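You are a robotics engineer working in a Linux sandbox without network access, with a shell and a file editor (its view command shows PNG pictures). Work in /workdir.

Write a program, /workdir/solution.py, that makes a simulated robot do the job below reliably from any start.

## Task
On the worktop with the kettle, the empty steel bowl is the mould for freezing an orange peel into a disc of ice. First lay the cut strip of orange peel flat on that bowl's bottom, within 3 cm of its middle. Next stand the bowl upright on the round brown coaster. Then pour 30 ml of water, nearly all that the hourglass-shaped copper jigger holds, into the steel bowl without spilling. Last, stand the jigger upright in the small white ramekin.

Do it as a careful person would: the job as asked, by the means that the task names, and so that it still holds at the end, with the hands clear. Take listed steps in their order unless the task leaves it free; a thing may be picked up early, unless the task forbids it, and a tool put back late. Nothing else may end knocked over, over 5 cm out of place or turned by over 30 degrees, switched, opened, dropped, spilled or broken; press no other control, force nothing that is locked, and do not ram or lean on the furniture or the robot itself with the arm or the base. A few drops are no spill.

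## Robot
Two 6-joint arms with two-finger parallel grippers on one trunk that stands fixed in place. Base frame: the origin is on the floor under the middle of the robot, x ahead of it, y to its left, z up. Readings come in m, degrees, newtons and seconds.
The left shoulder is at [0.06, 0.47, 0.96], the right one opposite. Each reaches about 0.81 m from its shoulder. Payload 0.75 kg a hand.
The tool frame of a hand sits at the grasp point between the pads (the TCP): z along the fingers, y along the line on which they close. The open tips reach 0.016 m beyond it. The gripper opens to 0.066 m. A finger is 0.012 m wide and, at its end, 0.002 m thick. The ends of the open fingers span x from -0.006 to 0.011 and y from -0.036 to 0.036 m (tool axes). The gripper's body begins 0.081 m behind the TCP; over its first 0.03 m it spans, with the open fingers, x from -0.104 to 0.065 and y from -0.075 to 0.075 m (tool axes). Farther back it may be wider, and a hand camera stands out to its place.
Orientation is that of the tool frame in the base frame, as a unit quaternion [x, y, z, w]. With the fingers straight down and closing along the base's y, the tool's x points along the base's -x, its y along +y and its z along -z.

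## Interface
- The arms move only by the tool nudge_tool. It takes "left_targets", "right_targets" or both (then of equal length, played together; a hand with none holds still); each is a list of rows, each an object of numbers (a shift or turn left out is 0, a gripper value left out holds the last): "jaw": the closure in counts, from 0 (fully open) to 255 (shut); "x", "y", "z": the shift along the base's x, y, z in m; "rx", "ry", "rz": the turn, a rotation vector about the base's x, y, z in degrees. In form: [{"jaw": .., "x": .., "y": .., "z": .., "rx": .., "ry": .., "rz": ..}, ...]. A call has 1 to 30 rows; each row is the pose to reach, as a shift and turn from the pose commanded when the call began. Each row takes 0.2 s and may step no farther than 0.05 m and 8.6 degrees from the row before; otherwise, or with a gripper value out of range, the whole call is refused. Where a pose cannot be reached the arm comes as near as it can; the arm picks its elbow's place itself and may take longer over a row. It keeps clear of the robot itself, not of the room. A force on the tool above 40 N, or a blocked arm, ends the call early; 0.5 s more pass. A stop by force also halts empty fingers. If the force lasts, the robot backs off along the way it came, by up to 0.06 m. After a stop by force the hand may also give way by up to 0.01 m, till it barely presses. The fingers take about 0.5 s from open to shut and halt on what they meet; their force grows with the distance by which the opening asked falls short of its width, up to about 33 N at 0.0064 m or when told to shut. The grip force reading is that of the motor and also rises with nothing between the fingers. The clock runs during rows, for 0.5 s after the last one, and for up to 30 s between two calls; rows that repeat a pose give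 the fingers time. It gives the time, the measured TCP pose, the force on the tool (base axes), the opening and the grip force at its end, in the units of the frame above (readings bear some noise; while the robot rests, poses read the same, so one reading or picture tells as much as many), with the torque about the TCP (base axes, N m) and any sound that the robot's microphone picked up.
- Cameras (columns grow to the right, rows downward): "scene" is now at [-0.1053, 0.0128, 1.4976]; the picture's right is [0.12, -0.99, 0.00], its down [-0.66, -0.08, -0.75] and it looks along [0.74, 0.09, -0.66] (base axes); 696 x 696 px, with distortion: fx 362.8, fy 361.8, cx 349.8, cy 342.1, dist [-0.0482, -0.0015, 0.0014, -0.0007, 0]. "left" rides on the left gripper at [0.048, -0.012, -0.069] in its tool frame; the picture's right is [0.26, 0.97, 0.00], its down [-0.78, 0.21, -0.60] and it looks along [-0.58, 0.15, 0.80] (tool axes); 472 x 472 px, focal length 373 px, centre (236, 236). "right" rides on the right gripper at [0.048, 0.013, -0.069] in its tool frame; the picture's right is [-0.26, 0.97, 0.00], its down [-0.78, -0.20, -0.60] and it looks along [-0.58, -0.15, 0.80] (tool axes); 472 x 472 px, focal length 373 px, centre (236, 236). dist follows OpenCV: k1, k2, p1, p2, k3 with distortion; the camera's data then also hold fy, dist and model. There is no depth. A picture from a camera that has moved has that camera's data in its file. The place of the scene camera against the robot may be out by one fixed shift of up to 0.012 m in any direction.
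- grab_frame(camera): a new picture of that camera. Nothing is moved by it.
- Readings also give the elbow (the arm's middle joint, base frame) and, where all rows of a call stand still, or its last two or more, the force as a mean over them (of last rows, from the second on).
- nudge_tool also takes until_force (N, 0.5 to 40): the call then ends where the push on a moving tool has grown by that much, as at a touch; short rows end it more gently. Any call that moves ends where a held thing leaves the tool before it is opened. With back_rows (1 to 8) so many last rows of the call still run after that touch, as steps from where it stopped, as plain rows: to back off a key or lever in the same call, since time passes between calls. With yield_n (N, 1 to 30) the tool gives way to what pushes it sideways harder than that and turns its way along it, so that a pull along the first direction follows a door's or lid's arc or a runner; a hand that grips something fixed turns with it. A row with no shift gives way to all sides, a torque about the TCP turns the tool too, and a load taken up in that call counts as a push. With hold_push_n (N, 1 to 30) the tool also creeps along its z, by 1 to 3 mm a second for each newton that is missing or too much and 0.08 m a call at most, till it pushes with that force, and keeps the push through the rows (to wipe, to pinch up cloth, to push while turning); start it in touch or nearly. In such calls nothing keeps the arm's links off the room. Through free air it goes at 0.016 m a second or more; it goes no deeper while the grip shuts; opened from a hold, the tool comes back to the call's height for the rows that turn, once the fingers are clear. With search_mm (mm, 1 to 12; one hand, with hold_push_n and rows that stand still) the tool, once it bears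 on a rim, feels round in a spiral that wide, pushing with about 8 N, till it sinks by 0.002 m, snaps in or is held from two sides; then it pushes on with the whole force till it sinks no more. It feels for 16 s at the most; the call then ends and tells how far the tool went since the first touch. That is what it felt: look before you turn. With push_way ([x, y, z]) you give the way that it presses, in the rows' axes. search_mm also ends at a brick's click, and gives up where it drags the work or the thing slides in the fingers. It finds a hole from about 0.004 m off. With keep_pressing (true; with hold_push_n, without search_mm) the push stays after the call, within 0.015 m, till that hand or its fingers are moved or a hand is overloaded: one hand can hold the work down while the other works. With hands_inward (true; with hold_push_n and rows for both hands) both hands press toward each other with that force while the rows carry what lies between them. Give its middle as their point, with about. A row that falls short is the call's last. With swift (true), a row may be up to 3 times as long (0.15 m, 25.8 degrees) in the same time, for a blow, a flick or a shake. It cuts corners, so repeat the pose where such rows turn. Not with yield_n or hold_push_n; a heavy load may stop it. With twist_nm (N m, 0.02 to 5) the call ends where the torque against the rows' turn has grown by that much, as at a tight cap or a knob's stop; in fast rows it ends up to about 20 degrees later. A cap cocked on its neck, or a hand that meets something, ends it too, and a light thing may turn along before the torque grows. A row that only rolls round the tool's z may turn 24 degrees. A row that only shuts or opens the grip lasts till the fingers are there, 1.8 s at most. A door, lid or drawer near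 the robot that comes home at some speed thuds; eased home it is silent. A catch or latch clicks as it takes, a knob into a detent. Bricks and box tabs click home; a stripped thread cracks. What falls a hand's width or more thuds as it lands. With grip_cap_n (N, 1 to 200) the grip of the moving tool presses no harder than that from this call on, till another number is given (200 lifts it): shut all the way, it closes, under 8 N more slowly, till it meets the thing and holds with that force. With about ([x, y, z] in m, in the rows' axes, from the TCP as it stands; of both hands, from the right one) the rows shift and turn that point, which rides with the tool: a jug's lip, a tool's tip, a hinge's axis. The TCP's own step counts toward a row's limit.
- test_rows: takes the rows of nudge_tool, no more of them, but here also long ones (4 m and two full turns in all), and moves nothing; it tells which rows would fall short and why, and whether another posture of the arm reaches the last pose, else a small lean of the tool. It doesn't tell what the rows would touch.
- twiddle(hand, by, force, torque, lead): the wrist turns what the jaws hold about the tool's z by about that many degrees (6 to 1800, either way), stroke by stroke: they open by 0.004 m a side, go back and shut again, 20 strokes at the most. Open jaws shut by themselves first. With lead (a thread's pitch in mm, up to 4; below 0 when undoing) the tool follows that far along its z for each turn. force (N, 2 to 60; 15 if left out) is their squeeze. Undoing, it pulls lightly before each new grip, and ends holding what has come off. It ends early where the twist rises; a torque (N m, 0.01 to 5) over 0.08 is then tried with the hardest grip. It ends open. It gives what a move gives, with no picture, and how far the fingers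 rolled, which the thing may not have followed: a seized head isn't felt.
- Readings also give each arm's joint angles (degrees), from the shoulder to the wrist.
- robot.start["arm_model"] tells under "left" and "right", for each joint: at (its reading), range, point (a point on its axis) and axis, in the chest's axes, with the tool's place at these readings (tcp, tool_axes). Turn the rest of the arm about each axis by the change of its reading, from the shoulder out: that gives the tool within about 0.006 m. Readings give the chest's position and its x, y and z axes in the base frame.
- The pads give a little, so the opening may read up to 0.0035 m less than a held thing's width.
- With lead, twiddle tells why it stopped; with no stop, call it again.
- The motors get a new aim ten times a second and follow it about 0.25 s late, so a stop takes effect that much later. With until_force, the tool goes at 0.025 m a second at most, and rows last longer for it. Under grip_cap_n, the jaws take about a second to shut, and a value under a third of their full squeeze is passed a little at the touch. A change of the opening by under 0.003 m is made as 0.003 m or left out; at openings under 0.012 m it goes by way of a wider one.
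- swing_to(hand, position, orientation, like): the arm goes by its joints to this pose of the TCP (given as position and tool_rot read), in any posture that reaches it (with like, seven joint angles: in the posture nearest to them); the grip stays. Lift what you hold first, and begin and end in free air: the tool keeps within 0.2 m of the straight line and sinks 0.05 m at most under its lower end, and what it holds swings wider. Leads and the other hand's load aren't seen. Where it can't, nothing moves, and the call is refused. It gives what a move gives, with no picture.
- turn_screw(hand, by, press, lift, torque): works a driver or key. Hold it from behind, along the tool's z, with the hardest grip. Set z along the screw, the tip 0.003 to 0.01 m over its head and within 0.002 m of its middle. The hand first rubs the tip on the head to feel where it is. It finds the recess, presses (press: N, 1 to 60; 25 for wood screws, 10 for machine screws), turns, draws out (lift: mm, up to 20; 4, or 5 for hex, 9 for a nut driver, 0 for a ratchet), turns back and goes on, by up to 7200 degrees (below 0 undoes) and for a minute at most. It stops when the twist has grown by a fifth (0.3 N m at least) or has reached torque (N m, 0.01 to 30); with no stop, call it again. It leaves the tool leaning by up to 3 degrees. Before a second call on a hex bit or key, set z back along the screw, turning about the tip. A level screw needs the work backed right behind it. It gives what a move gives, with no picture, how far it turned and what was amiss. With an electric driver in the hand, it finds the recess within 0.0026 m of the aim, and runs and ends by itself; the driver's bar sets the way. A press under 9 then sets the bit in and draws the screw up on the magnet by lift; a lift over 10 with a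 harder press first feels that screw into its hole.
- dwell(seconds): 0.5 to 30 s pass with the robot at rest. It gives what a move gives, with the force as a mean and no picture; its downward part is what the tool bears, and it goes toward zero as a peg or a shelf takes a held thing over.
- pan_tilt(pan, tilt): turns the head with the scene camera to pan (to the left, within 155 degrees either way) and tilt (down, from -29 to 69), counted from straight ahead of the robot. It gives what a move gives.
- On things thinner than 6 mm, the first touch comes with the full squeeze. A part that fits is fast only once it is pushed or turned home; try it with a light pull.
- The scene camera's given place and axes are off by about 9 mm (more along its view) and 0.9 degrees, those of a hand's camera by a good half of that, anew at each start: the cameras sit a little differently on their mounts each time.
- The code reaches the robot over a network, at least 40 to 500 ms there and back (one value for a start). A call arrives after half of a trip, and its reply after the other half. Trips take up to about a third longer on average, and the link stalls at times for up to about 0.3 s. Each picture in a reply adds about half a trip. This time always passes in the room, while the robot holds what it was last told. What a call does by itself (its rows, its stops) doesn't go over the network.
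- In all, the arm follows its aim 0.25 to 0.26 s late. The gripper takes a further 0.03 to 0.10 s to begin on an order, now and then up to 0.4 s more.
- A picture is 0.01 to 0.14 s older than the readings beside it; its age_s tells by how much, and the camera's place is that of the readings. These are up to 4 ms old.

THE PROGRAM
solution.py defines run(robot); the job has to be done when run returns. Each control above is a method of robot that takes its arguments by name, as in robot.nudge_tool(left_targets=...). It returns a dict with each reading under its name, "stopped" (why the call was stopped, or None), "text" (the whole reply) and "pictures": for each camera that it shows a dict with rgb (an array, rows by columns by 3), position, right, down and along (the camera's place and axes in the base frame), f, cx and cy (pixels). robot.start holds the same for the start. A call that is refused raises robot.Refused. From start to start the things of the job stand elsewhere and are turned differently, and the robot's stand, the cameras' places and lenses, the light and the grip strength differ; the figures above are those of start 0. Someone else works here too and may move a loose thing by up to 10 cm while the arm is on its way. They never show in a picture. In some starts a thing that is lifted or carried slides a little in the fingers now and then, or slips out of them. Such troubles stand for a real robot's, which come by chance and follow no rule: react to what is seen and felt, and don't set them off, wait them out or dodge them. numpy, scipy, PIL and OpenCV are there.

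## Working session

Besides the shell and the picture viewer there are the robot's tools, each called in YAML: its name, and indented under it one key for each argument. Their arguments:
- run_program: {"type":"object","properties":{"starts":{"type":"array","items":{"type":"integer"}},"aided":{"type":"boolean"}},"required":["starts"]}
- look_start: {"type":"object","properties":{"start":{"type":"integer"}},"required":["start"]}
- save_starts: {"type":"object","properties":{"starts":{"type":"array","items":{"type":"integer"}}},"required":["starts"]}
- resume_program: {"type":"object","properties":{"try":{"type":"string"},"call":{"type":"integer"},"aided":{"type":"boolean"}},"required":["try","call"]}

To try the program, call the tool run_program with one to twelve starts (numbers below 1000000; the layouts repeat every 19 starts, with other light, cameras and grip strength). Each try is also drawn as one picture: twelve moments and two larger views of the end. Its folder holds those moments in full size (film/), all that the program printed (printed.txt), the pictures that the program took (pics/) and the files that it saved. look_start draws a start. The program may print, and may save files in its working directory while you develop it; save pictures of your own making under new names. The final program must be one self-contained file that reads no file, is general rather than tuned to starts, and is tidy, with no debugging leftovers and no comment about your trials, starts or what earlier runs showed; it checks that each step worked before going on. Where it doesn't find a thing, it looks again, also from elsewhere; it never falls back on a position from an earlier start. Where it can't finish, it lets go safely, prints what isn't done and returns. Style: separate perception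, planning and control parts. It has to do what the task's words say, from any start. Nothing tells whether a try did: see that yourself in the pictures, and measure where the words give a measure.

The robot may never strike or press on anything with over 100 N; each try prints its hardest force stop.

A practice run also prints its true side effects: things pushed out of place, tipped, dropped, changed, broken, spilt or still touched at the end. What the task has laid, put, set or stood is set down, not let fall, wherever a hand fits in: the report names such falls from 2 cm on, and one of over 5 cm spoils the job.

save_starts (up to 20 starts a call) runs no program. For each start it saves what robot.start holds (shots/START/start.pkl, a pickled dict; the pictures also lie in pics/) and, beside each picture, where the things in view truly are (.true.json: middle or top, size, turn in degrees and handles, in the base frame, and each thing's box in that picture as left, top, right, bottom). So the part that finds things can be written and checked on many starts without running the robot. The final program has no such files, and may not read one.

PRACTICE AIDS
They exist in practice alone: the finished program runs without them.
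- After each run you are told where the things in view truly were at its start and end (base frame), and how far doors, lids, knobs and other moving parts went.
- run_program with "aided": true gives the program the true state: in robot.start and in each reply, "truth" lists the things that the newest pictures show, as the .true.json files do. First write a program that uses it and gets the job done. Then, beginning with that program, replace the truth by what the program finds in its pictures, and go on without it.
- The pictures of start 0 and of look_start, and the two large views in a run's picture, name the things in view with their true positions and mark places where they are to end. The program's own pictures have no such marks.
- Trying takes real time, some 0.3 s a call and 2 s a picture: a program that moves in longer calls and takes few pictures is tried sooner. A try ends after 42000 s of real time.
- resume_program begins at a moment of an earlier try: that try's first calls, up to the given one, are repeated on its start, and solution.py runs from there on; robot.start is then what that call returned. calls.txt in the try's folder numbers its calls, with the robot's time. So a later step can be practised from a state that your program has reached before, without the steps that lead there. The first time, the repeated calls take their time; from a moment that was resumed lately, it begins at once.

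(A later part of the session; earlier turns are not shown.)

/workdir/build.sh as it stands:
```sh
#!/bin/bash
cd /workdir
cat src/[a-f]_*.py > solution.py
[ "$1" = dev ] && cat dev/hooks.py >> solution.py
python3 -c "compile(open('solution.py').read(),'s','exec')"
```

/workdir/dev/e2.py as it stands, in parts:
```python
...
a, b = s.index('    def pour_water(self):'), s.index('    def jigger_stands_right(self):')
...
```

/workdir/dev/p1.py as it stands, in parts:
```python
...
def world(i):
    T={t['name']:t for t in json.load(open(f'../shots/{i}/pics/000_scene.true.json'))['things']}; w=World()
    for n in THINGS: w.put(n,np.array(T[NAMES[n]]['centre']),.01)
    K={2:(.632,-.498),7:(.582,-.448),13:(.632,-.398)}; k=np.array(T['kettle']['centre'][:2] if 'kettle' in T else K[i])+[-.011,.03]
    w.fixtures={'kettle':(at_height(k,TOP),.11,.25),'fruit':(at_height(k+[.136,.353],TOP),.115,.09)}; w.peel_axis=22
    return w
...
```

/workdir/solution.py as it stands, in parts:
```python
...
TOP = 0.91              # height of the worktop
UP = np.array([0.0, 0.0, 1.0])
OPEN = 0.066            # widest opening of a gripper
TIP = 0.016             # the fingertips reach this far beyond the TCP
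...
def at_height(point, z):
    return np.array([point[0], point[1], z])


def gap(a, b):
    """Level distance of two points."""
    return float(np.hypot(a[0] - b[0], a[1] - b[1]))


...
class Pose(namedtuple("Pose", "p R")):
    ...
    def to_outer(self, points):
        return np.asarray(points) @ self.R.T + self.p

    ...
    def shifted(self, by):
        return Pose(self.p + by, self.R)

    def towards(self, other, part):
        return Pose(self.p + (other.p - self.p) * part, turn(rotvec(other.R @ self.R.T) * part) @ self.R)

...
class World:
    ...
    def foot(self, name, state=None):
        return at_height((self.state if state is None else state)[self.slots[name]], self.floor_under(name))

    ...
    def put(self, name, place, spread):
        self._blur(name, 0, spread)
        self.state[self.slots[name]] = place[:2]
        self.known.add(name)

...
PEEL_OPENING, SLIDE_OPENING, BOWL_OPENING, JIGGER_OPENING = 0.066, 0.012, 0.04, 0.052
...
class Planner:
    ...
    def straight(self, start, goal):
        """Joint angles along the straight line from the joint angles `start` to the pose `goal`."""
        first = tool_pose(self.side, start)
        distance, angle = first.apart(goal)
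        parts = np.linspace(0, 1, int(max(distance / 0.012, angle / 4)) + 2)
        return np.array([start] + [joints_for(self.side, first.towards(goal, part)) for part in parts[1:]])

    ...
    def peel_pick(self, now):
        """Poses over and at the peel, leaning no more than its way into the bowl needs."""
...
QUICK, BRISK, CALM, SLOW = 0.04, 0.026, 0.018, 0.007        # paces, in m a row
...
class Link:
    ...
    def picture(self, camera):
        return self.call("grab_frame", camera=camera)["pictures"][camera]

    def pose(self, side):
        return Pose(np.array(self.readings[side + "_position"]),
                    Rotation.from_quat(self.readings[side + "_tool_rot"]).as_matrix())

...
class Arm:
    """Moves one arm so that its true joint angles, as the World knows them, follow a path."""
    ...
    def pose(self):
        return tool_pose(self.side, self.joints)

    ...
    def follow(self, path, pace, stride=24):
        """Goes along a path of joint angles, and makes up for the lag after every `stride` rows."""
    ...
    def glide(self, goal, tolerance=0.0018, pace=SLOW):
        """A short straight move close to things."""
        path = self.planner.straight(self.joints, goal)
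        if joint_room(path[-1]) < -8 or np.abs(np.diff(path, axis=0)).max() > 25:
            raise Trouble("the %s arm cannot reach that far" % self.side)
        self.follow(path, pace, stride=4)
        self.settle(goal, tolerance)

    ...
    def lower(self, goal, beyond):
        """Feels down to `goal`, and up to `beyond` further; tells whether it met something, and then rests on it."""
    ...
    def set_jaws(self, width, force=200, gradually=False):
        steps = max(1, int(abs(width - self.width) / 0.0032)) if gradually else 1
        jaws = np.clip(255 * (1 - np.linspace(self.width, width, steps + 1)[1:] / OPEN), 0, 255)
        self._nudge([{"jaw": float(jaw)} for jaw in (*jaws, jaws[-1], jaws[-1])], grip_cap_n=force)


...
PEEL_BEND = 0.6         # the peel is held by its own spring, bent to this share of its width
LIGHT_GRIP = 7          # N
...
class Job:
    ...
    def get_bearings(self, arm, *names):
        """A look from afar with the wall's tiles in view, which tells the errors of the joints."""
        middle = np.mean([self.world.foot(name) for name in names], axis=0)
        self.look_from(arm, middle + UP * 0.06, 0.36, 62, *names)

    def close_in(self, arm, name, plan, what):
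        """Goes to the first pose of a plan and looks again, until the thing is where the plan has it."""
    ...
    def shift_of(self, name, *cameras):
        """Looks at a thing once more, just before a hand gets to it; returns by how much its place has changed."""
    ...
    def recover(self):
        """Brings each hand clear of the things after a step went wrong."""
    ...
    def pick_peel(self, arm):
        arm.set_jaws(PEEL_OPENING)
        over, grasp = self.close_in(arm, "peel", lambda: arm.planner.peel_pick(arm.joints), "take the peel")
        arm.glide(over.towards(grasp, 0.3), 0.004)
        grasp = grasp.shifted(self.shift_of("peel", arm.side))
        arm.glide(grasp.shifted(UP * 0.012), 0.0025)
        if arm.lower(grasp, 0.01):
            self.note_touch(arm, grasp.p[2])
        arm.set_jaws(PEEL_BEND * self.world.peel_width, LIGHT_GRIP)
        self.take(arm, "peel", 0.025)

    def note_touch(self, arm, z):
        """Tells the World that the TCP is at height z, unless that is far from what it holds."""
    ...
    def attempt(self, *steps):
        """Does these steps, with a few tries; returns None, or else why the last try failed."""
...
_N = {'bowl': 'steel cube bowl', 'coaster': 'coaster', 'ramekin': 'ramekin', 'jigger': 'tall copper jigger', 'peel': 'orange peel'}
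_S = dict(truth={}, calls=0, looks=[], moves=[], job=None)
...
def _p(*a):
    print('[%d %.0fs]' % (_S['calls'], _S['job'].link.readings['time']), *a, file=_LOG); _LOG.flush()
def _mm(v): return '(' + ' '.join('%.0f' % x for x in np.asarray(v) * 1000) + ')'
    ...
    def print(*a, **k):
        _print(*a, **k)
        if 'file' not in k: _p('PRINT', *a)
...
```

run_program:
  starts: [31,50,69,88,107,126,145,164,183,202,221,240]
  aided: true

```text
start 31: the program crashed; ended at 747 s after 497 calls; force stops 0; side effects: jigger is still touched; jigger does not stay where it was left; picture: runs/032_start31/film.png
truly, at the start (base frame, m): orange peel middle [0.38, 0.13, 0.914]; steel cube bowl middle [0.509, 0.331, 0.938], turned 123.0 degrees; coaster middle [0.45, 0.088, 0.913], turned 53.0 degrees; tall copper jigger middle [0.367, -0.17, 0.971], turned -31.0 degrees; ramekin middle [0.573, -0.107, 0.933], turned 0.0 degrees; kettle switch middle [0.549, -0.453, 0.948], turned to 0.0 degrees (shut 0.0, open 14.0); kettle lid middle [0.623, -0.371, 1.125], turned to -0.0 degrees (shut 0.0, open 82.0); kettle middle [0.632, -0.398, 1.024], turned -70.0 degrees; kettle base middle [0.621, -0.368, 0.921], turned -70.0 degrees
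truly, at the end (base frame, m): orange peel middle [0.362, 0.117, 0.914]; steel cube bowl middle [0.46, 0.082, 0.944], turned 92.0 degrees; tall copper jigger middle [0.379, 0.057, 1.041], turned -6.0 degrees; ramekin middle [0.573, -0.107, 0.933], turned 0.0 degrees; top sink run drawer middle [0.524, 0.155, 0.787], slid to 0.0 (shut 0.0, open 0.475); orange middle [0.711, 0.003, 0.953]; white fruit bowl middle [0.757, -0.015, 0.934], turned -90.0 degrees; orange middle [0.756, -0.061, 0.953]; second sink run drawer middle [0.524, 0.155, 0.641], slid to 0.0 (shut 0.0, open 0.475); orange middle [0.804, 0.001, 0.953]
truly, parts that move: kettle switch turns from 0 (shut) to 14 (open) degrees: 0 at the start, 0 to 0 on the way, 0 at the end; kettle lid turns from 0 (shut) to 82 (open) degrees: -0 at the start, -0 to -0 on the way, -0 at the end; top sink run drawer slides from 0 (shut) to 475 (open) mm: 0 at the start, 0 to 0 on the way, 0 at the end; second sink run drawer slides from 0 (shut) to 475 (open) mm: 0 at the start, 0 to 0 on the way, 0 at the end; third sink run drawer slides from 0 (shut) to 475 (open) mm: 0 at the start, 0 to 0 on the way, 0 at the end
variant flip 0 0.052 70
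Trouble: the peel has slipped from the fingers
Trouble: the peel has slipped from the fingers
Trouble: the peel has slipped from the fingers
Trouble: the peel has slipped from the fingers
Trouble: the peel has slipped from the fingers
water 37.331490361731426
Traceback (most recent call last):
  File "solution.py", line 2002, in run
    snap(); job.link.picture('scene')
    ~~~~^^
  File "solution.py", line 2000, in snap
    shots.append((r['time'], r['pictures']['left']['rgb'])); T = {t['name']: t for t in r.get('truth', [])}
                  ~^^^^^^^^
KeyError: 'time'

start 50: the program crashed; ended at 284 s after 220 calls; force stops 0; side effects: jigger is still touched; picture: runs/032_start50/film.png
truly, at the start (base frame, m): orange peel middle [0.38, 0.13, 0.914]; steel cube bowl middle [0.509, 0.331, 0.938], turned 123.0 degrees; coaster middle [0.45, 0.088, 0.913], turned 53.0 degrees; tall copper jigger middle [0.367, -0.17, 0.971], turned -31.0 degrees; ramekin middle [0.573, -0.107, 0.933], turned 0.0 degrees; kettle switch middle [0.549, -0.453, 0.948], turned to 0.0 degrees (shut 0.0, open 14.0); kettle lid middle [0.623, -0.371, 1.125], turned to -0.0 degrees (shut 0.0, open 82.0); kettle middle [0.632, -0.398, 1.024], turned -70.0 degrees; kettle base middle [0.621, -0.368, 0.921], turned -70.0 degrees
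truly, at the end (base frame, m): orange peel middle [0.454, 0.084, 0.924]; steel cube bowl middle [0.452, 0.087, 0.944], turned 95.0 degrees; tall copper jigger middle [0.374, 0.06, 1.043], turned -7.0 degrees; ramekin middle [0.573, -0.107, 0.933], turned 0.0 degrees; top sink run drawer middle [0.524, 0.155, 0.787], slid to 0.0 (shut 0.0, open 0.475); orange middle [0.711, 0.003, 0.953]; white fruit bowl middle [0.757, -0.015, 0.934], turned -90.0 degrees; orange middle [0.756, -0.061, 0.953]; second sink run drawer middle [0.524, 0.155, 0.641], slid to 0.0 (shut 0.0, open 0.475); orange middle [0.804, 0.001, 0.953]
truly, parts that move: kettle switch turns from 0 (shut) to 14 (open) degrees: 0 at the start, 0 to 0 on the way, 0 at the end; kettle lid turns from 0 (shut) to 82 (open) degrees: -0 at the start, -0 to -0 on the way, -0 at the end; top sink run drawer slides from 0 (shut) to 475 (open) mm: 0 at the start, 0 to 0 on the way, 0 at the end; second sink run drawer slides from 0 (shut) to 475 (open) mm: 0 at the start, 0 to 0 on the way, 0 at the end
variant flip 0 0.052 70
water 36.53204576315733
Traceback (most recent call last):
  File "solution.py", line 2002, in run
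    snap(); job.link.picture('scene')
    ~~~~^^
  File "solution.py", line 2000, in snap
    shots.append((r['time'], r['pictures']['left']['rgb'])); T = {t['name']: t for t in r.get('truth', [])}
                  ~^^^^^^^^
KeyError: 'time'

start 69: the program crashed; ended at 530 s after 370 calls; force stops 0; side effects: jigger is still touched; picture: runs/032_start69/film.png
truly, at the start (base frame, m): orange peel middle [0.38, 0.13, 0.914]; steel cube bowl middle [0.509, 0.331, 0.938], turned 123.0 degrees; coaster middle [0.45, 0.088, 0.913], turned 53.0 degrees; tall copper jigger middle [0.367, -0.17, 0.971], turned -31.0 degrees; ramekin middle [0.573, -0.107, 0.933], turned 0.0 degrees; kettle switch middle [0.549, -0.453, 0.948], turned to 0.0 degrees (shut 0.0, open 14.0); kettle lid middle [0.623, -0.371, 1.125], turned to -0.0 degrees (shut 0.0, open 82.0); kettle middle [0.632, -0.398, 1.024], turned -70.0 degrees; kettle base middle [0.621, -0.368, 0.921], turned -70.0 degrees
truly, at the end (base frame, m): orange peel middle [0.45, 0.088, 0.924]; steel cube bowl middle [0.446, 0.087, 0.944], turned 94.0 degrees; tall copper jigger middle [0.368, 0.059, 1.044], turned -7.0 degrees; ramekin middle [0.573, -0.107, 0.933], turned 0.0 degrees; top sink run drawer middle [0.524, 0.155, 0.787], slid to 0.0 (shut 0.0, open 0.475); orange middle [0.711, 0.003, 0.953]; white fruit bowl middle [0.757, -0.015, 0.934], turned -90.0 degrees; orange middle [0.756, -0.061, 0.953]; second sink run drawer middle [0.524, 0.155, 0.641], slid to 0.0 (shut 0.0, open 0.475)
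truly, parts that move: kettle switch turns from 0 (shut) to 14 (open) degrees: 0 at the start, 0 to 0 on the way, 0 at the end; kettle lid turns from 0 (shut) to 82 (open) degrees: -0 at the start, -0 to -0 on the way, -0 at the end; top sink run drawer slides from 0 (shut) to 475 (open) mm: 0 at the start, 0 to 0 on the way, 0 at the end; second sink run drawer slides from 0 (shut) to 475 (open) mm: 0 at the start, 0 to 0 on the way, 0 at the end; third sink run drawer slides from 0 (shut) to 475 (open) mm: 0 at the start, 0 to 0 on the way, 0 at the end
variant flip 3 0.052 70
water 36.421273957566676
Traceback (most recent call last):
  File "solution.py", line 2002, in run
    snap(); job.link.picture('scene')
    ~~~~^^
  File "solution.py", line 2000, in snap
    shots.append((r['time'], r['pictures']['left']['rgb'])); T = {t['name']: t for t in r.get('truth', [])}
                  ~^^^^^^^^
KeyError: 'time'

start 88: the program crashed; ended at 700 s after 531 calls; force stops 0; side effects: jigger tipped; jigger is still touched; picture: runs/032_start88/film.png
truly, at the start (base frame, m): orange peel middle [0.38, 0.13, 0.914]; steel cube bowl middle [0.509, 0.331, 0.938], turned 123.0 degrees; coaster middle [0.45, 0.088, 0.913], turned 53.0 degrees; tall copper jigger middle [0.367, -0.17, 0.971], turned -31.0 degrees; ramekin middle [0.573, -0.107, 0.933], turned 0.0 degrees; kettle switch middle [0.549, -0.453, 0.948], turned to 0.0 degrees (shut 0.0, open 14.0); kettle lid middle [0.623, -0.371, 1.125], turned to -0.0 degrees (shut 0.0, open 82.0); kettle middle [0.632, -0.398, 1.024], turned -70.0 degrees; kettle base middle [0.621, -0.368, 0.921], turned -70.0 degrees
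truly, at the end (base frame, m): orange peel middle [0.447, 0.067, 0.924]; steel cube bowl middle [0.443, 0.065, 0.943], turned 73.0 degrees; coaster middle [0.451, 0.088, 0.913], turned 51.0 degrees; tall copper jigger middle [0.36, 0.063, 1.036], turned -10.0 degrees; ramekin middle [0.573, -0.107, 0.933], turned 0.0 degrees; top sink run drawer middle [0.524, 0.155, 0.787], slid to 0.0 (shut 0.0, open 0.475); orange middle [0.711, 0.003, 0.953]; white fruit bowl middle [0.757, -0.015, 0.934], turned -90.0 degrees; orange middle [0.756, -0.061, 0.953]; second sink run drawer middle [0.524, 0.155, 0.641], slid to 0.0 (shut 0.0, open 0.475)
truly, parts that move: kettle switch turns from 0 (shut) to 14 (open) degrees: 0 at the start, 0 to 0 on the way, 0 at the end; kettle lid turns from 0 (shut) to 82 (open) degrees: -0 at the start, -0 to -0 on the way, -0 at the end; top sink run drawer slides from 0 (shut) to 475 (open) mm: 0 at the start, 0 to 0 on the way, 0 at the end; second sink run drawer slides from 0 (shut) to 475 (open) mm: 0 at the start, 0 to 0 on the way, 0 at the end; third sink run drawer slides from 0 (shut) to 475 (open) mm: 0 at the start, 0 to 0 on the way, 0 at the end; tap lever turns from 0 (shut) to 40 (open) degrees: 0 at the start, 0 to 0 on the way, 0 at the end
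variant flip 8 0.052 70
Trouble: the peel has slipped from the fingers
Trouble: the peel has slipped from the fingers
Trouble: the peel has slipped from the fingers
water 36.759194916287925
Traceback (most recent call last):
  File "solution.py", line 2002, in run
    snap(); job.link.picture('scene')
    ~~~~^^
  File "solution.py", line 2000, in snap
    shots.append((r['time'], r['pictures']['left']['rgb'])); T = {t['name']: t for t in r.get('truth', [])}
                  ~^^^^^^^^
KeyError: 'time'

start 107: the program crashed; ended at 155 s after 103 calls; force stops 0; side effects: jigger is still touched; jigger does not stay where it was left; picture: runs/032_start107/film.png
truly, at the start (base frame, m): orange peel middle [0.38, 0.13, 0.914]; steel cube bowl middle [0.509, 0.331, 0.938], turned 123.0 degrees; coaster middle [0.45, 0.088, 0.913], turned 53.0 degrees; tall copper jigger middle [0.367, -0.17, 0.971], turned -31.0 degrees; ramekin middle [0.573, -0.107, 0.933], turned 0.0 degrees; kettle switch middle [0.549, -0.453, 0.948], turned to 0.0 degrees (shut 0.0, open 14.0); kettle lid middle [0.623, -0.371, 1.125], turned to -0.0 degrees (shut 0.0, open 82.0); kettle middle [0.632, -0.398, 1.024], turned -70.0 degrees; kettle base middle [0.621, -0.368, 0.921], turned -70.0 degrees
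truly, at the end (base frame, m): orange peel middle [0.38, 0.13, 0.914]; steel cube bowl middle [0.449, 0.087, 0.944], turned 95.0 degrees; tall copper jigger middle [0.37, 0.062, 1.045], turned -5.0 degrees; ramekin middle [0.573, -0.107, 0.933], turned 0.0 degrees; top sink run drawer middle [0.524, 0.155, 0.787], slid to 0.0 (shut 0.0, open 0.475); orange middle [0.711, 0.003, 0.953]; white fruit bowl middle [0.757, -0.015, 0.934], turned -90.0 degrees; orange middle [0.756, -0.061, 0.953]; second sink run drawer middle [0.524, 0.155, 0.641], slid to 0.0 (shut 0.0, open 0.475); orange middle [0.804, 0.001, 0.953]
truly, parts that move: kettle switch turns from 0 (shut) to 14 (open) degrees: 0 at the start, 0 to 0 on the way, 0 at the end; kettle lid turns from 0 (shut) to 82 (open) degrees: -0 at the start, -0 to -0 on the way, -0 at the end; top sink run drawer slides from 0 (shut) to 475 (open) mm: 0 at the start, 0 to 0 on the way, 0 at the end; second sink run drawer slides from 0 (shut) to 475 (open) mm: 0 at the start, 0 to 0 on the way, 0 at the end
variant none 0 0.052 70
water 37.449096714958465
Traceback (most recent call last):
  File "solution.py", line 2002, in run
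    snap(); job.link.picture('scene')
    ~~~~^^
  File "solution.py", line 2000, in snap
    shots.append((r['time'], r['pictures']['left']['rgb'])); T = {t['name']: t for t in r.get('truth', [])}
                  ~^^^^^^^^
KeyError: 'time'

start 126: the program crashed; ended at 206 s after 148 calls; force stops 0; side effects: jigger is still touched; jigger does not stay where it was left; picture: runs/032_start126/film.png
truly, at the start (base frame, m): orange peel middle [0.38, 0.13, 0.914]; steel cube bowl middle [0.509, 0.331, 0.938], turned 123.0 degrees; coaster middle [0.45, 0.088, 0.913], turned 53.0 degrees; tall copper jigger middle [0.367, -0.17, 0.971], turned -31.0 degrees; ramekin middle [0.573, -0.107, 0.933], turned 0.0 degrees; kettle switch middle [0.549, -0.453, 0.948], turned to 0.0 degrees (shut 0.0, open 14.0); kettle lid middle [0.623, -0.371, 1.125], turned to -0.0 degrees (shut 0.0, open 82.0); kettle middle [0.632, -0.398, 1.024], turned -70.0 degrees; kettle base middle [0.621, -0.368, 0.921], turned -70.0 degrees; top sink run drawer middle [0.524, 0.155, 0.787], slid to 0.0 (shut 0.0, open 0.475)
truly, at the end (base frame, m): orange peel middle [0.446, 0.094, 0.924]; steel cube bowl middle [0.449, 0.086, 0.944], turned 94.0 degrees; tall copper jigger middle [0.371, 0.06, 1.04], turned -7.0 degrees; ramekin middle [0.573, -0.107, 0.933], turned 0.0 degrees; top sink run drawer middle [0.524, 0.155, 0.787], slid to 0.0 (shut 0.0, open 0.475); orange middle [0.711, 0.003, 0.953]; white fruit bowl middle [0.757, -0.015, 0.934], turned -90.0 degrees; orange middle [0.756, -0.061, 0.953]; second sink run drawer middle [0.524, 0.155, 0.641], slid to 0.0 (shut 0.0, open 0.475); orange middle [0.804, 0.001, 0.953]
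truly, parts that move: kettle switch turns from 0 (shut) to 14 (open) degrees: 0 at the start, 0 to 0 on the way, 0 at the end; kettle lid turns from 0 (shut) to 82 (open) degrees: -0 at the start, -0 to -0 on the way, -0 at the end; top sink run drawer slides from 0 (shut) to 475 (open) mm: 0 at the start, 0 to 0 on the way, 0 at the end; second sink run drawer slides from 0 (shut) to 475 (open) mm: 0 at the start, 0 to 0 on the way, 0 at the end
variant up 3 0.052 70
water 36.873170900274985
Traceback (most recent call last):
  File "solution.py", line 2002, in run
    snap(); job.link.picture('scene')
    ~~~~^^
  File "solution.py", line 2000, in snap
    shots.append((r['time'], r['pictures']['left']['rgb'])); T = {t['name']: t for t in r.get('truth', [])}
                  ~^^^^^^^^
KeyError: 'time'

start 145: the program crashed; ended at 213 s after 179 calls; force stops 0; side effects: jigger is still touched; jigger does not stay where it was left; picture: runs/032_start145/film.png
truly, at the start (base frame, m): orange peel middle [0.38, 0.13, 0.914]; steel cube bowl middle [0.509, 0.331, 0.938], turned 123.0 degrees; coaster middle [0.45, 0.088, 0.913], turned 53.0 degrees; tall copper jigger middle [0.367, -0.17, 0.971], turned -31.0 degrees; ramekin middle [0.573, -0.107, 0.933], turned 0.0 degrees; kettle switch middle [0.549, -0.453, 0.948], turned to 0.0 degrees (shut 0.0, open 14.0); kettle lid middle [0.623, -0.371, 1.125], turned to -0.0 degrees (shut 0.0, open 82.0); kettle middle [0.632, -0.398, 1.024], turned -70.0 degrees; kettle base middle [0.621, -0.368, 0.921], turned -70.0 degrees
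truly, at the end (base frame, m): orange peel middle [0.446, 0.099, 0.924]; steel cube bowl middle [0.449, 0.09, 0.944], turned 100.0 degrees; tall copper jigger middle [0.369, 0.064, 1.044], turned -6.0 degrees; ramekin middle [0.573, -0.107, 0.933], turned 0.0 degrees; top sink run drawer middle [0.524, 0.155, 0.787], slid to 0.0 (shut 0.0, open 0.475); orange middle [0.711, 0.003, 0.953]; white fruit bowl middle [0.757, -0.015, 0.934], turned -90.0 degrees; orange middle [0.756, -0.061, 0.953]; second sink run drawer middle [0.524, 0.155, 0.641], slid to 0.0 (shut 0.0, open 0.475); orange middle [0.804, 0.001, 0.953]
truly, parts that move: kettle switch turns from 0 (shut) to 14 (open) degrees: 0 at the start, 0 to 0 on the way, 0 at the end; kettle lid turns from 0 (shut) to 82 (open) degrees: -0 at the start, -0 to -0 on the way, -0 at the end; top sink run drawer slides from 0 (shut) to 475 (open) mm: 0 at the start, 0 to 0 on the way, 0 at the end; second sink run drawer slides from 0 (shut) to 475 (open) mm: 0 at the start, 0 to 0 on the way, 0 at the end
variant up 8 0.052 70
Trouble: the peel does not lie in the middle of the bowl
water 36.645620339722626
Traceback (most recent call last):
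  File "solution.py", line 2002, in run
    snap(); job.link.picture('scene')
    ~~~~^^
  File "solution.py", line 2000, in snap
    shots.append((r['time'], r['pictures']['left']['rgb'])); T = {t['name']: t for t in r.get('truth', [])}
                  ~^^^^^^^^
KeyError: 'time'

start 164: the program crashed; ended at 218 s after 173 calls; force stops 0; side effects: jigger is still touched; jigger does not stay where it was left; picture: runs/032_start164/film.png
truly, at the start (base frame, m): orange peel middle [0.38, 0.13, 0.914]; steel cube bowl middle [0.509, 0.331, 0.938], turned 123.0 degrees; coaster middle [0.45, 0.088, 0.913], turned 53.0 degrees; tall copper jigger middle [0.367, -0.17, 0.971], turned -31.0 degrees; ramekin middle [0.573, -0.107, 0.933], turned 0.0 degrees; kettle switch middle [0.549, -0.453, 0.948], turned to 0.0 degrees (shut 0.0, open 14.0); kettle lid middle [0.623, -0.371, 1.125], turned to -0.0 degrees (shut 0.0, open 82.0); kettle middle [0.632, -0.398, 1.024], turned -70.0 degrees; kettle base middle [0.621, -0.368, 0.921], turned -70.0 degrees
truly, at the end (base frame, m): orange peel middle [0.441, 0.092, 0.924]; steel cube bowl middle [0.448, 0.088, 0.944], turned 96.0 degrees; tall copper jigger middle [0.366, 0.064, 1.042], turned -6.0 degrees; ramekin middle [0.573, -0.107, 0.933], turned 0.0 degrees; top sink run drawer middle [0.524, 0.155, 0.787], slid to 0.0 (shut 0.0, open 0.475); orange middle [0.711, 0.003, 0.953]; white fruit bowl middle [0.757, -0.015, 0.934], turned -90.0 degrees; orange middle [0.756, -0.061, 0.953]; second sink run drawer middle [0.524, 0.155, 0.641], slid to 0.0 (shut 0.0, open 0.475)
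truly, parts that move: kettle switch turns from 0 (shut) to 14 (open) degrees: 0 at the start, 0 to 0 on the way, 0 at the end; kettle lid turns from 0 (shut) to 82 (open) degrees: -0 at the start, -0 to -0 on the way, -0 at the end; top sink run drawer slides from 0 (shut) to 475 (open) mm: 0 at the start, 0 to 0 on the way, 0 at the end; second sink run drawer slides from 0 (shut) to 475 (open) mm: 0 at the start, 0 to 0 on the way, 0 at the end
variant up 16 0.052 70
Trouble: the peel does not lie in the middle of the bowl
water 36.873170900274985
Traceback (most recent call last):
  File "solution.py", line 2002, in run
    snap(); job.link.picture('scene')
    ~~~~^^
  File "solution.py", line 2000, in snap
    shots.append((r['time'], r['pictures']['left']['rgb'])); T = {t['name']: t for t in r.get('truth', [])}
                  ~^^^^^^^^
KeyError: 'time'

start 183: the program crashed; ended at 236 s after 182 calls; force stops 0; side effects: jigger tipped; jigger is still touched; picture: runs/032_start183/film.png
truly, at the start (base frame, m): orange peel middle [0.38, 0.13, 0.914]; steel cube bowl middle [0.509, 0.331, 0.938], turned 123.0 degrees; coaster middle [0.45, 0.088, 0.913], turned 53.0 degrees; tall copper jigger middle [0.367, -0.17, 0.971], turned -31.0 degrees; ramekin middle [0.573, -0.107, 0.933], turned 0.0 degrees; kettle switch middle [0.549, -0.453, 0.948], turned to 0.0 degrees (shut 0.0, open 14.0); kettle lid middle [0.623, -0.371, 1.125], turned to -0.0 degrees (shut 0.0, open 82.0); kettle middle [0.632, -0.398, 1.024], turned -70.0 degrees; kettle base middle [0.621, -0.368, 0.921], turned -70.0 degrees
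truly, at the end (base frame, m): orange peel middle [0.429, 0.102, 0.924]; steel cube bowl middle [0.436, 0.089, 0.944], turned 94.0 degrees; tall copper jigger middle [0.381, 0.108, 1.041], turned -8.0 degrees; ramekin middle [0.573, -0.107, 0.933], turned 0.0 degrees; top sink run drawer middle [0.524, 0.155, 0.787], slid to 0.0 (shut 0.0, open 0.475); orange middle [0.711, 0.003, 0.953]; white fruit bowl middle [0.757, -0.015, 0.934], turned -90.0 degrees; orange middle [0.756, -0.061, 0.953]; second sink run drawer middle [0.524, 0.155, 0.641], slid to 0.0 (shut 0.0, open 0.475); orange middle [0.804, 0.001, 0.953]
truly, parts that move: kettle switch turns from 0 (shut) to 14 (open) degrees: 0 at the start, 0 to 0 on the way, 0 at the end; kettle lid turns from 0 (shut) to 82 (open) degrees: -0 at the start, -0 to -0 on the way, -0 at the end; top sink run drawer slides from 0 (shut) to 475 (open) mm: 0 at the start, 0 to 0 on the way, 0 at the end; second sink run drawer slides from 0 (shut) to 475 (open) mm: 0 at the start, 0 to 0 on the way, 0 at the end
variant up 4 0.016 0
Trouble: the peel does not lie in the middle of the bowl
water 37.44707905638318
Traceback (most recent call last):
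  File "solution.py", line 2002, in run
    snap(); job.link.picture('scene')
    ~~~~^^
  File "solution.py", line 2000, in snap
    shots.append((r['time'], r['pictures']['left']['rgb'])); T = {t['name']: t for t in r.get('truth', [])}
                  ~^^^^^^^^
KeyError: 'time'

start 202: the program crashed; ended at 192 s after 141 calls; force stops 0; side effects: jigger is still touched; picture: runs/032_start202/film.png
truly, at the start (base frame, m): orange peel middle [0.38, 0.13, 0.914]; steel cube bowl middle [0.509, 0.331, 0.938], turned 123.0 degrees; coaster middle [0.45, 0.088, 0.913], turned 53.0 degrees; tall copper jigger middle [0.367, -0.17, 0.971], turned -31.0 degrees; ramekin middle [0.573, -0.107, 0.933], turned 0.0 degrees; kettle switch middle [0.549, -0.453, 0.948], turned to 0.0 degrees (shut 0.0, open 14.0); kettle lid middle [0.623, -0.371, 1.125], turned to -0.0 degrees (shut 0.0, open 82.0); kettle middle [0.632, -0.398, 1.024], turned -70.0 degrees; kettle base middle [0.621, -0.368, 0.921], turned -70.0 degrees; top sink run drawer middle [0.524, 0.155, 0.787], slid to 0.0 (shut 0.0, open 0.475)
truly, at the end (base frame, m): orange peel middle [0.448, 0.09, 0.924]; steel cube bowl middle [0.448, 0.088, 0.944], turned 95.0 degrees; tall copper jigger middle [0.405, 0.047, 1.044], turned -7.0 degrees; ramekin middle [0.573, -0.107, 0.933], turned 0.0 degrees; top sink run drawer middle [0.524, 0.155, 0.787], slid to 0.0 (shut 0.0, open 0.475); orange middle [0.711, 0.003, 0.953]; white fruit bowl middle [0.757, -0.015, 0.934], turned -90.0 degrees; orange middle [0.756, -0.061, 0.953]; orange middle [0.804, 0.001, 0.953]; second sink run drawer middle [0.524, 0.155, 0.641], slid to 0.0 (shut 0.0, open 0.475)
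truly, parts that move: kettle switch turns from 0 (shut) to 14 (open) degrees: 0 at the start, 0 to 0 on the way, 0 at the end; kettle lid turns from 0 (shut) to 82 (open) degrees: -0 at the start, -0 to -0 on the way, -0 at the end; top sink run drawer slides from 0 (shut) to 475 (open) mm: 0 at the start, 0 to 0 on the way, 0 at the end; second sink run drawer slides from 0 (shut) to 475 (open) mm: 0 at the start, 0 to 0 on the way, 0 at the end
variant up 3 0.058 110
water 36.987548999781566
Traceback (most recent call last):
  File "solution.py", line 2002, in run
    snap(); job.link.picture('scene')
    ~~~~^^
  File "solution.py", line 2000, in snap
    shots.append((r['time'], r['pictures']['left']['rgb'])); T = {t['name']: t for t in r.get('truth', [])}
                  ~^^^^^^^^
KeyError: 'time'

start 221: the program crashed; ended at 174 s after 154 calls; force stops 0; side effects: jigger is still touched; jigger does not stay where it was left; picture: runs/032_start221/film.png
truly, at the start (base frame, m): orange peel middle [0.38, 0.13, 0.914]; steel cube bowl middle [0.509, 0.331, 0.938], turned 123.0 degrees; coaster middle [0.45, 0.088, 0.913], turned 53.0 degrees; tall copper jigger middle [0.367, -0.17, 0.971], turned -31.0 degrees; ramekin middle [0.573, -0.107, 0.933], turned 0.0 degrees; kettle switch middle [0.549, -0.453, 0.948], turned to 0.0 degrees (shut 0.0, open 14.0); kettle lid middle [0.623, -0.371, 1.125], turned to -0.0 degrees (shut 0.0, open 82.0); kettle middle [0.632, -0.398, 1.024], turned -70.0 degrees; kettle base middle [0.621, -0.368, 0.921], turned -70.0 degrees
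truly, at the end (base frame, m): orange peel middle [0.449, 0.098, 0.924]; steel cube bowl middle [0.454, 0.087, 0.944], turned 94.0 degrees; tall copper jigger middle [0.374, 0.061, 1.046], turned -6.0 degrees; ramekin middle [0.573, -0.107, 0.933], turned 0.0 degrees; top sink run drawer middle [0.524, 0.155, 0.787], slid to 0.0 (shut 0.0, open 0.475); orange middle [0.711, 0.003, 0.953]; white fruit bowl middle [0.757, -0.015, 0.934], turned -90.0 degrees; orange middle [0.756, -0.061, 0.953]; second sink run drawer middle [0.524, 0.155, 0.641], slid to 0.0 (shut 0.0, open 0.475); orange middle [0.804, 0.001, 0.953]
truly, parts that move: kettle switch turns from 0 (shut) to 14 (open) degrees: 0 at the start, 0 to 0 on the way, 0 at the end; kettle lid turns from 0 (shut) to 82 (open) degrees: -0 at the start, -0 to -0 on the way, -0 at the end; top sink run drawer slides from 0 (shut) to 475 (open) mm: 0 at the start, 0 to 0 on the way, 0 at the end; second sink run drawer slides from 0 (shut) to 475 (open) mm: 0 at the start, 0 to 0 on the way, 0 at the end
variant up 0 0.052 70
water 38.138998513629005
Traceback (most recent call last):
  File "solution.py", line 2002, in run
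    snap(); job.link.picture('scene')
    ~~~~^^
  File "solution.py", line 2000, in snap
    shots.append((r['time'], r['pictures']['left']['rgb'])); T = {t['name']: t for t in r.get('truth', [])}
                  ~^^^^^^^^
KeyError: 'time'

start 240: the program crashed; ended at 363 s after 294 calls; force stops 0; side effects: jigger is still touched; picture: runs/032_start240/film.png
truly, at the start (base frame, m): orange peel middle [0.38, 0.13, 0.914]; steel cube bowl middle [0.509, 0.331, 0.938], turned 123.0 degrees; coaster middle [0.45, 0.088, 0.913], turned 53.0 degrees; tall copper jigger middle [0.367, -0.17, 0.971], turned -31.0 degrees; ramekin middle [0.573, -0.107, 0.933], turned 0.0 degrees; kettle switch middle [0.549, -0.453, 0.948], turned to 0.0 degrees (shut 0.0, open 14.0); kettle lid middle [0.623, -0.371, 1.125], turned to -0.0 degrees (shut 0.0, open 82.0); kettle middle [0.632, -0.398, 1.024], turned -70.0 degrees; kettle base middle [0.621, -0.368, 0.921], turned -70.0 degrees
truly, at the end (base frame, m): orange peel middle [0.311, 0.295, 0.914]; steel cube bowl middle [0.449, 0.088, 0.944], turned 94.0 degrees; tall copper jigger middle [0.433, 0.072, 1.021], turned -7.0 degrees; ramekin middle [0.573, -0.107, 0.933], turned 0.0 degrees; top sink run drawer middle [0.524, 0.155, 0.787], slid to 0.0 (shut 0.0, open 0.475); orange middle [0.711, 0.003, 0.953]; white fruit bowl middle [0.757, -0.015, 0.934], turned -90.0 degrees; orange middle [0.756, -0.061, 0.953]; orange middle [0.804, 0.001, 0.953]; second sink run drawer middle [0.524, 0.155, 0.641], slid to 0.0 (shut 0.0, open 0.475)
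truly, parts that move: kettle switch turns from 0 (shut) to 14 (open) degrees: 0 at the start, 0 to 0 on the way, 0 at the end; kettle lid turns from 0 (shut) to 82 (open) degrees: -0 at the start, -0 to -0 on the way, -0 at the end; top sink run drawer slides from 0 (shut) to 475 (open) mm: 0 at the start, 0 to 0 on the way, 0 at the end; second sink run drawer slides from 0 (shut) to 475 (open) mm: 0 at the start, 0 to 0 on the way, 0 at the end
variant up 6 0.045 150
Trouble: the left arm was stopped: stopped in row 1 (left hand): the held thing left the tool; the commanded pose is now the measured one
Trouble: the left arm was stopped: stopped in row 3 (left hand): the held thing left the tool; the commanded pose is now the measured one
Trouble: the peel is not to be seen
Trouble: the peel is not to be seen
Trouble: the left arm was stopped: stopped in row 5 (left hand): the held thing left the tool; the commanded pose is now the measured one
water 36.873170900274985
Traceback (most recent call last):
  File "solution.py", line 2002, in run
    snap(); job.link.picture('scene')
    ~~~~^^
  File "solution.py", line 2000, in snap
    shots.append((r['time'], r['pictures']['left']['rgb'])); T = {t['name']: t for t in r.get('truth', [])}
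                  ~^^^^^^^^
KeyError: 'time'
```

```bash
cd /workdir; for s in 31 50 69 88; do echo == $s; grep "FLIP\|PRINT" runs/032_start$s/dev.txt | sed "s/{'name': 'orange peel', //" | cut -c1-230; done; echo; awk '/>> lay_peel/{f=1} />> stand_bowl/{f=0} f' runs/032_start240/dev.txt | grep -v "look scene\|travel" | sed 's/| d(.*//; s/!!!.*left_width/!!! w/' | cut -c1-130 | head -50
```

```text
== 31
[47 73s] FLIP 0 'centre': [0.384, 0.147, 0.914], 'corners': [[0.413, 0.131, 0.918], [0.377, 0.178, 0.916], [0.357, 0.151, 0.917], [0.396, 0.119, 0.914]], 'top_z': 0.919, 'at': 47} False
[93 150s] FLIP 1 'centre': [0.465, 0.212, 0.914], 'corners': [[0.494, 0.199, 0.916], [0.485, 0.231, 0.917], [0.435, 0.22, 0.914], [0.435, 0.199, 0.918]], 'top_z': 0.919, 'at': 93} False
[140 225s] FLIP 2 'centre': [0.36, 0.101, 0.914], 'corners': [[0.374, 0.072, 0.918], [0.372, 0.131, 0.916], [0.34, 0.12, 0.917], [0.353, 0.072, 0.914]], 'top_z': 0.919, 'at': 140} False
[180 287s] FLIP 3 'centre': [0.403, 0.111, 0.917], 'corners': [[0.423, 0.129, 0.918], [0.392, 0.14, 0.912], [0.389, 0.081, 0.913], [0.409, 0.081, 0.92]], 'top_z': 0.922, 'at': 180} True
== 50
[47 66s] FLIP 0 'centre': [0.369, 0.172, 0.914], 'corners': [[0.386, 0.144, 0.918], [0.378, 0.202, 0.916], [0.347, 0.189, 0.917], [0.365, 0.141, 0.915]], 'top_z': 0.919, 'at': 47} False
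[86 118s] FLIP 1 'centre': [0.344, 0.084, 0.914], 'corners': [[0.362, 0.105, 0.912], [0.329, 0.112, 0.912], [0.333, 0.053, 0.912], [0.354, 0.055, 0.914]], 'top_z': 0.918, 'at': 86} True
== 69
[54 82s] FLIP 0 'centre': [0.406, 0.171, 0.914], 'corners': [[0.438, 0.175, 0.916], [0.413, 0.197, 0.917], [0.377, 0.162, 0.915], [0.388, 0.144, 0.918]], 'top_z': 0.919, 'at': 54} False
[90 136s] FLIP 1 'centre': [0.312, 0.199, 0.914], 'corners': [[0.342, 0.191, 0.915], [0.342, 0.213, 0.918], [0.283, 0.212, 0.916], [0.293, 0.18, 0.917]], 'top_z': 0.919, 'at': 90} False
[129 191s] FLIP 2 'centre': [0.442, 0.105, 0.92], 'corners': [[0.462, 0.079, 0.924], [0.45, 0.136, 0.922], [0.425, 0.131, 0.923], [0.441, 0.075, 0.921]], 'top_z': 0.925, 'at': 129} False
[182 275s] FLIP 3 'centre': [0.385, 0.133, 0.914], 'corners': [[0.413, 0.122, 0.914], [0.416, 0.143, 0.918], [0.358, 0.15, 0.916], [0.363, 0.117, 0.917]], 'top_z': 0.919, 'at': 182} False
[222 330s] FLIP 4 'centre': [0.482, 0.153, 0.915], 'corners': [[0.502, 0.179, 0.913], [0.468, 0.177, 0.916], [0.468, 0.127, 0.919], [0.489, 0.122, 0.921]], 'top_z': 0.922, 'at': 222} False
== 88
[47 63s] FLIP 0 'centre': [0.45, 0.152, 0.915], 'corners': [[0.48, 0.145, 0.916], [0.48, 0.166, 0.916], [0.421, 0.166, 0.914], [0.422, 0.141, 0.919]], 'top_z': 0.923, 'at': 47} False
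[83 114s] FLIP 1 'centre': [0.45, 0.154, 0.914], 'corners': [[0.48, 0.147, 0.915], [0.48, 0.169, 0.916], [0.421, 0.167, 0.915], [0.431, 0.136, 0.919]], 'top_z': 0.921, 'at': 83} False
[127 176s] FLIP 2 'centre': [0.449, 0.159, 0.914], 'corners': [[0.478, 0.15, 0.915], [0.479, 0.172, 0.917], [0.42, 0.173, 0.915], [0.429, 0.141, 0.918]], 'top_z': 0.919, 'at': 127} False
[170 237s] FLIP 3 'centre': [0.449, 0.161, 0.914], 'corners': [[0.478, 0.153, 0.915], [0.479, 0.174, 0.918], [0.42, 0.175, 0.916], [0.429, 0.143, 0.917]], 'top_z': 0.919, 'at': 170} False
[214 299s] FLIP 4 'centre': [0.449, 0.166, 0.914], 'corners': [[0.478, 0.156, 0.915], [0.48, 0.177, 0.918], [0.421, 0.181, 0.916], [0.428, 0.148, 0.917]], 'top_z': 0.919, 'at': 214} False

[9 7s] >> lay_peel
[10 12s]    jaws (0.066,) 0.0659 0.0
[13 16s] look left ('peel', 'bowl', 'coaster') p(11 -3) b(11 -1) c(9 -2) r(11 -4) 
[13 16s] >> pick_peel
[14 18s]    jaws (0.066,) 0.0659 0.1
[18 22s] look left ('peel',) p(9 -3) c(8 -3) 
[19 24s]    glide left [0.389 0.127 0.972] err (2 -1 1) 0.6
[20 24s] look left ('peel',) p(9 -2) c(8 -3) 
[22 27s]    glide left [0.389 0.128 0.938] err (0 1 0) 0.6
[29 33s]    lower True err (-0 -1 0)
[30 38s]    jaws (np.float64(0.026169272843866786), 7) 0.0324 5.4
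[32 40s] !!! w: 0.0252 | left_gripper_force: 1.3 | left_joint angles: [46.0, 25.1, 0.0, 76.8, -0.7, 81.0, 68.3] | left_elbow: [0.1
[35 42s]    glide left [0.389 0.127 0.951] err (1 -1 -2) 0.1
[42 49s] look left ('bowl',) b(10 -2) 
[44 51s]    glide left [0.518 0.329 1.007] err (0 1 -3) 0.1
[47 55s]    glide left [0.518 0.329 0.943] err (-1 -1 -1) 0.2
[52 59s] !!! w: 0.0274 | left_gripper_force: 3.8 | left_joint angles: [16.9, 25.9, 0.0, 77.4, -0.3, 77.8, 69.0] | left_elbow: [0.2
[52 59s] >> recover
[54 62s] !!! w: 0.0263 | left_gripper_force: 1.0 | left_joint angles: [17.0, 25.7, 0.0, 75.2, -0.3, 81.0, 69.0] | left_elbow: [0.2
[54 62s] >> recover
[57 64s]    glide left [0.519 0.328 0.986] err (1 -0 -3) 0.1
[57 64s] >> lay_peel
[60 65s] look left ('bowl',) b(10 -2) 
[62 67s]    glide left [0.519 0.329 1.007] err (-1 1 2) 0.4
[65 71s]    glide left [0.519 0.329 0.943] err (1 2 -0) 0.5
[71 76s]    lower True err (0 -0 2)
[71 76s] >> let_go
[71 76s]    put peel [0.519 0.329 0.92 ] was None
[72 80s]    jaws (0.066,) 0.0659 0.1
[74 83s]    glide left [0.518 0.33  1.012] err (1 -0 1) 0.3
[75 83s] look left ('peel',) b(10 -2) 
[76 84s]    jaws (0.066,) 0.0659 0.0
[79 89s] look left ('peel', 'bowl') b(10 -2) 
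[79 89s] >> find
[84 95s]    jaws (0.066,) 0.0659 0.2
[86 98s] look left ('peel',) b(10 -3) 
[89 102s]    jaws (0.066,) 0.0659 0.0
[92 106s] look left ('peel',) c(8 -4) r(9 -7) 
[96 113s]    jaws (0.066,) 0.0659 0.0
[99 117s] look right ('peel',) j(6 -8) r(7 -8) 
[103 123s]    jaws (0.066,) 0.0659 0.0
[105 126s] look left ('peel',) b(9 -3) 
[108 130s]    jaws (0.066,) 0.0659 0.1
[110 132s] look right ('peel',) r(7 -8) 
[118 142s] >> recover
[118 142s] >> lay_peel
[118 142s] >> find
[123 146s]    jaws (0.066,) 0.0659 0.1
[128 153s] look left ('peel',) c(7 -5) r(7 -8) 
[132 159s]    jaws (0.066,) 0.0659 0.1
```

```bash
cd /workdir && cat > dev/x8.py <<'E'
def _truth(job, name, camera='scene'):
    job.link.picture(camera); return _S['truth'][_N[name]]
def run(robot):
    global PEEL_BEND
    job = _S['job'] = Job(robot); arm = job.arms['left']
    job.attempt(job.survey); job.get_bearings(arm, 'peel', 'bowl', 'coaster'); home = job.world.foot('peel')
    h = int(robot.start['pictures']['scene']['f'] * 10); stops = []
    nudge = Arm._nudge
    def quiet(self, rows, **o):
        try: nudge(self, rows, **o)
        except Halted: stops.append(phase)
    Arm._nudge = quiet
    for k in range(7):
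        width = (0.026, 0.030, 0.033, 0.035)[(h + k) % 4]; height = (0.010, 0.005, 0.001)[(h + k) % 3]; del stops[:]
        try:
            phase = 'pick'; arm.set_jaws(PEEL_OPENING)
            over, grasp = job.close_in(arm, "peel", lambda: arm.planner.peel_pick(arm.joints), "take the peel")
            arm.glide(over.towards(grasp, 0.3), 0.004)
            grasp = grasp.shifted(job.shift_of("peel", arm.side)); t0 = _S['truth'][_N['peel']]
            arm.glide(grasp.shifted(UP * 0.012), 0.0025)
            if arm.lower(grasp, 0.01): job.note_touch(arm, grasp.p[2])
            low = arm.pose
            phase = 'shut'; arm.set_jaws(width, LIGHT_GRIP); a = (arm.width, job.link.readings['left_gripper_force'])
            phase = 'lift'; arm.glide(low.shifted(UP * 0.025), 0.004); b = (arm.width, job.link.readings['left_gripper_force'])
            phase = 'carry'; arm.follow(arm.planner.straight(arm.joints, low.shifted([0.03, 0.03, 0.1])), CALM)
            low = low.shifted(at_height(home - job.world.foot('peel'), 0))
            arm.follow(arm.planner.straight(arm.joints, low.shifted(UP * 0.03)), CALM)
            t1 = _truth(job, 'peel', 'left'); tip = arm.pose.to_outer([0, 0, TIP])
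            phase = 'lower'; arm.glide(low.shifted(UP * 0.014), 0.003); met = arm.lower(low.shifted(UP * height), 0.0)
            t2 = _truth(job, 'peel', 'left'); c = (arm.width, job.link.readings['left_gripper_force']); z = arm.pose.p[2] - low.p[2]
            phase = 'open'; arm.set_jaws(0.05, gradually=True); arm.set_jaws(OPEN)
            arm.glide(low.shifted(UP * 0.06), 0.008, 0.6 * CALM)
            job.link.picture('scene'); t3 = _truth(job, 'peel', 'left')
            d = low.R.T @ (np.array(t3['centre']) - t2['centre'])
            _p('CYC w %.0f h %.0f | shut %.1f %.1f lift %.1f %.1f low %.1f %.1f | hang %.0f top %.0f | met %d z %.1f zc %.0f | flick %s | %s' % (
                width * 1e3, height * 1e3, a[0] * 1e3, a[1], b[0] * 1e3, b[1], c[0] * 1e3, c[1], 1e3 * (t1['centre'][2] - tip[2]), 1e3 * (t1['top_z'] - tip[2]), met, z * 1e3, 1e3 * (t2['centre'][2] - TOP), _mm(d[:2]), stops))
            job.world.put('peel', np.array(t3['centre']), 0.01)
            if gap(t3['centre'], _S['truth'][_N['bowl']]['centre']) < 0.12 or t3['centre'][2] > 0.9165: break
        except Trouble as e:
            _p('CYC trouble', e); job.recover()
    print('ok')
E
./build.sh dev && cat dev/x8.py >> solution.py && python3 -m pyflakes solution.py 2>/dev/null | head
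```

```text
(no output)
```

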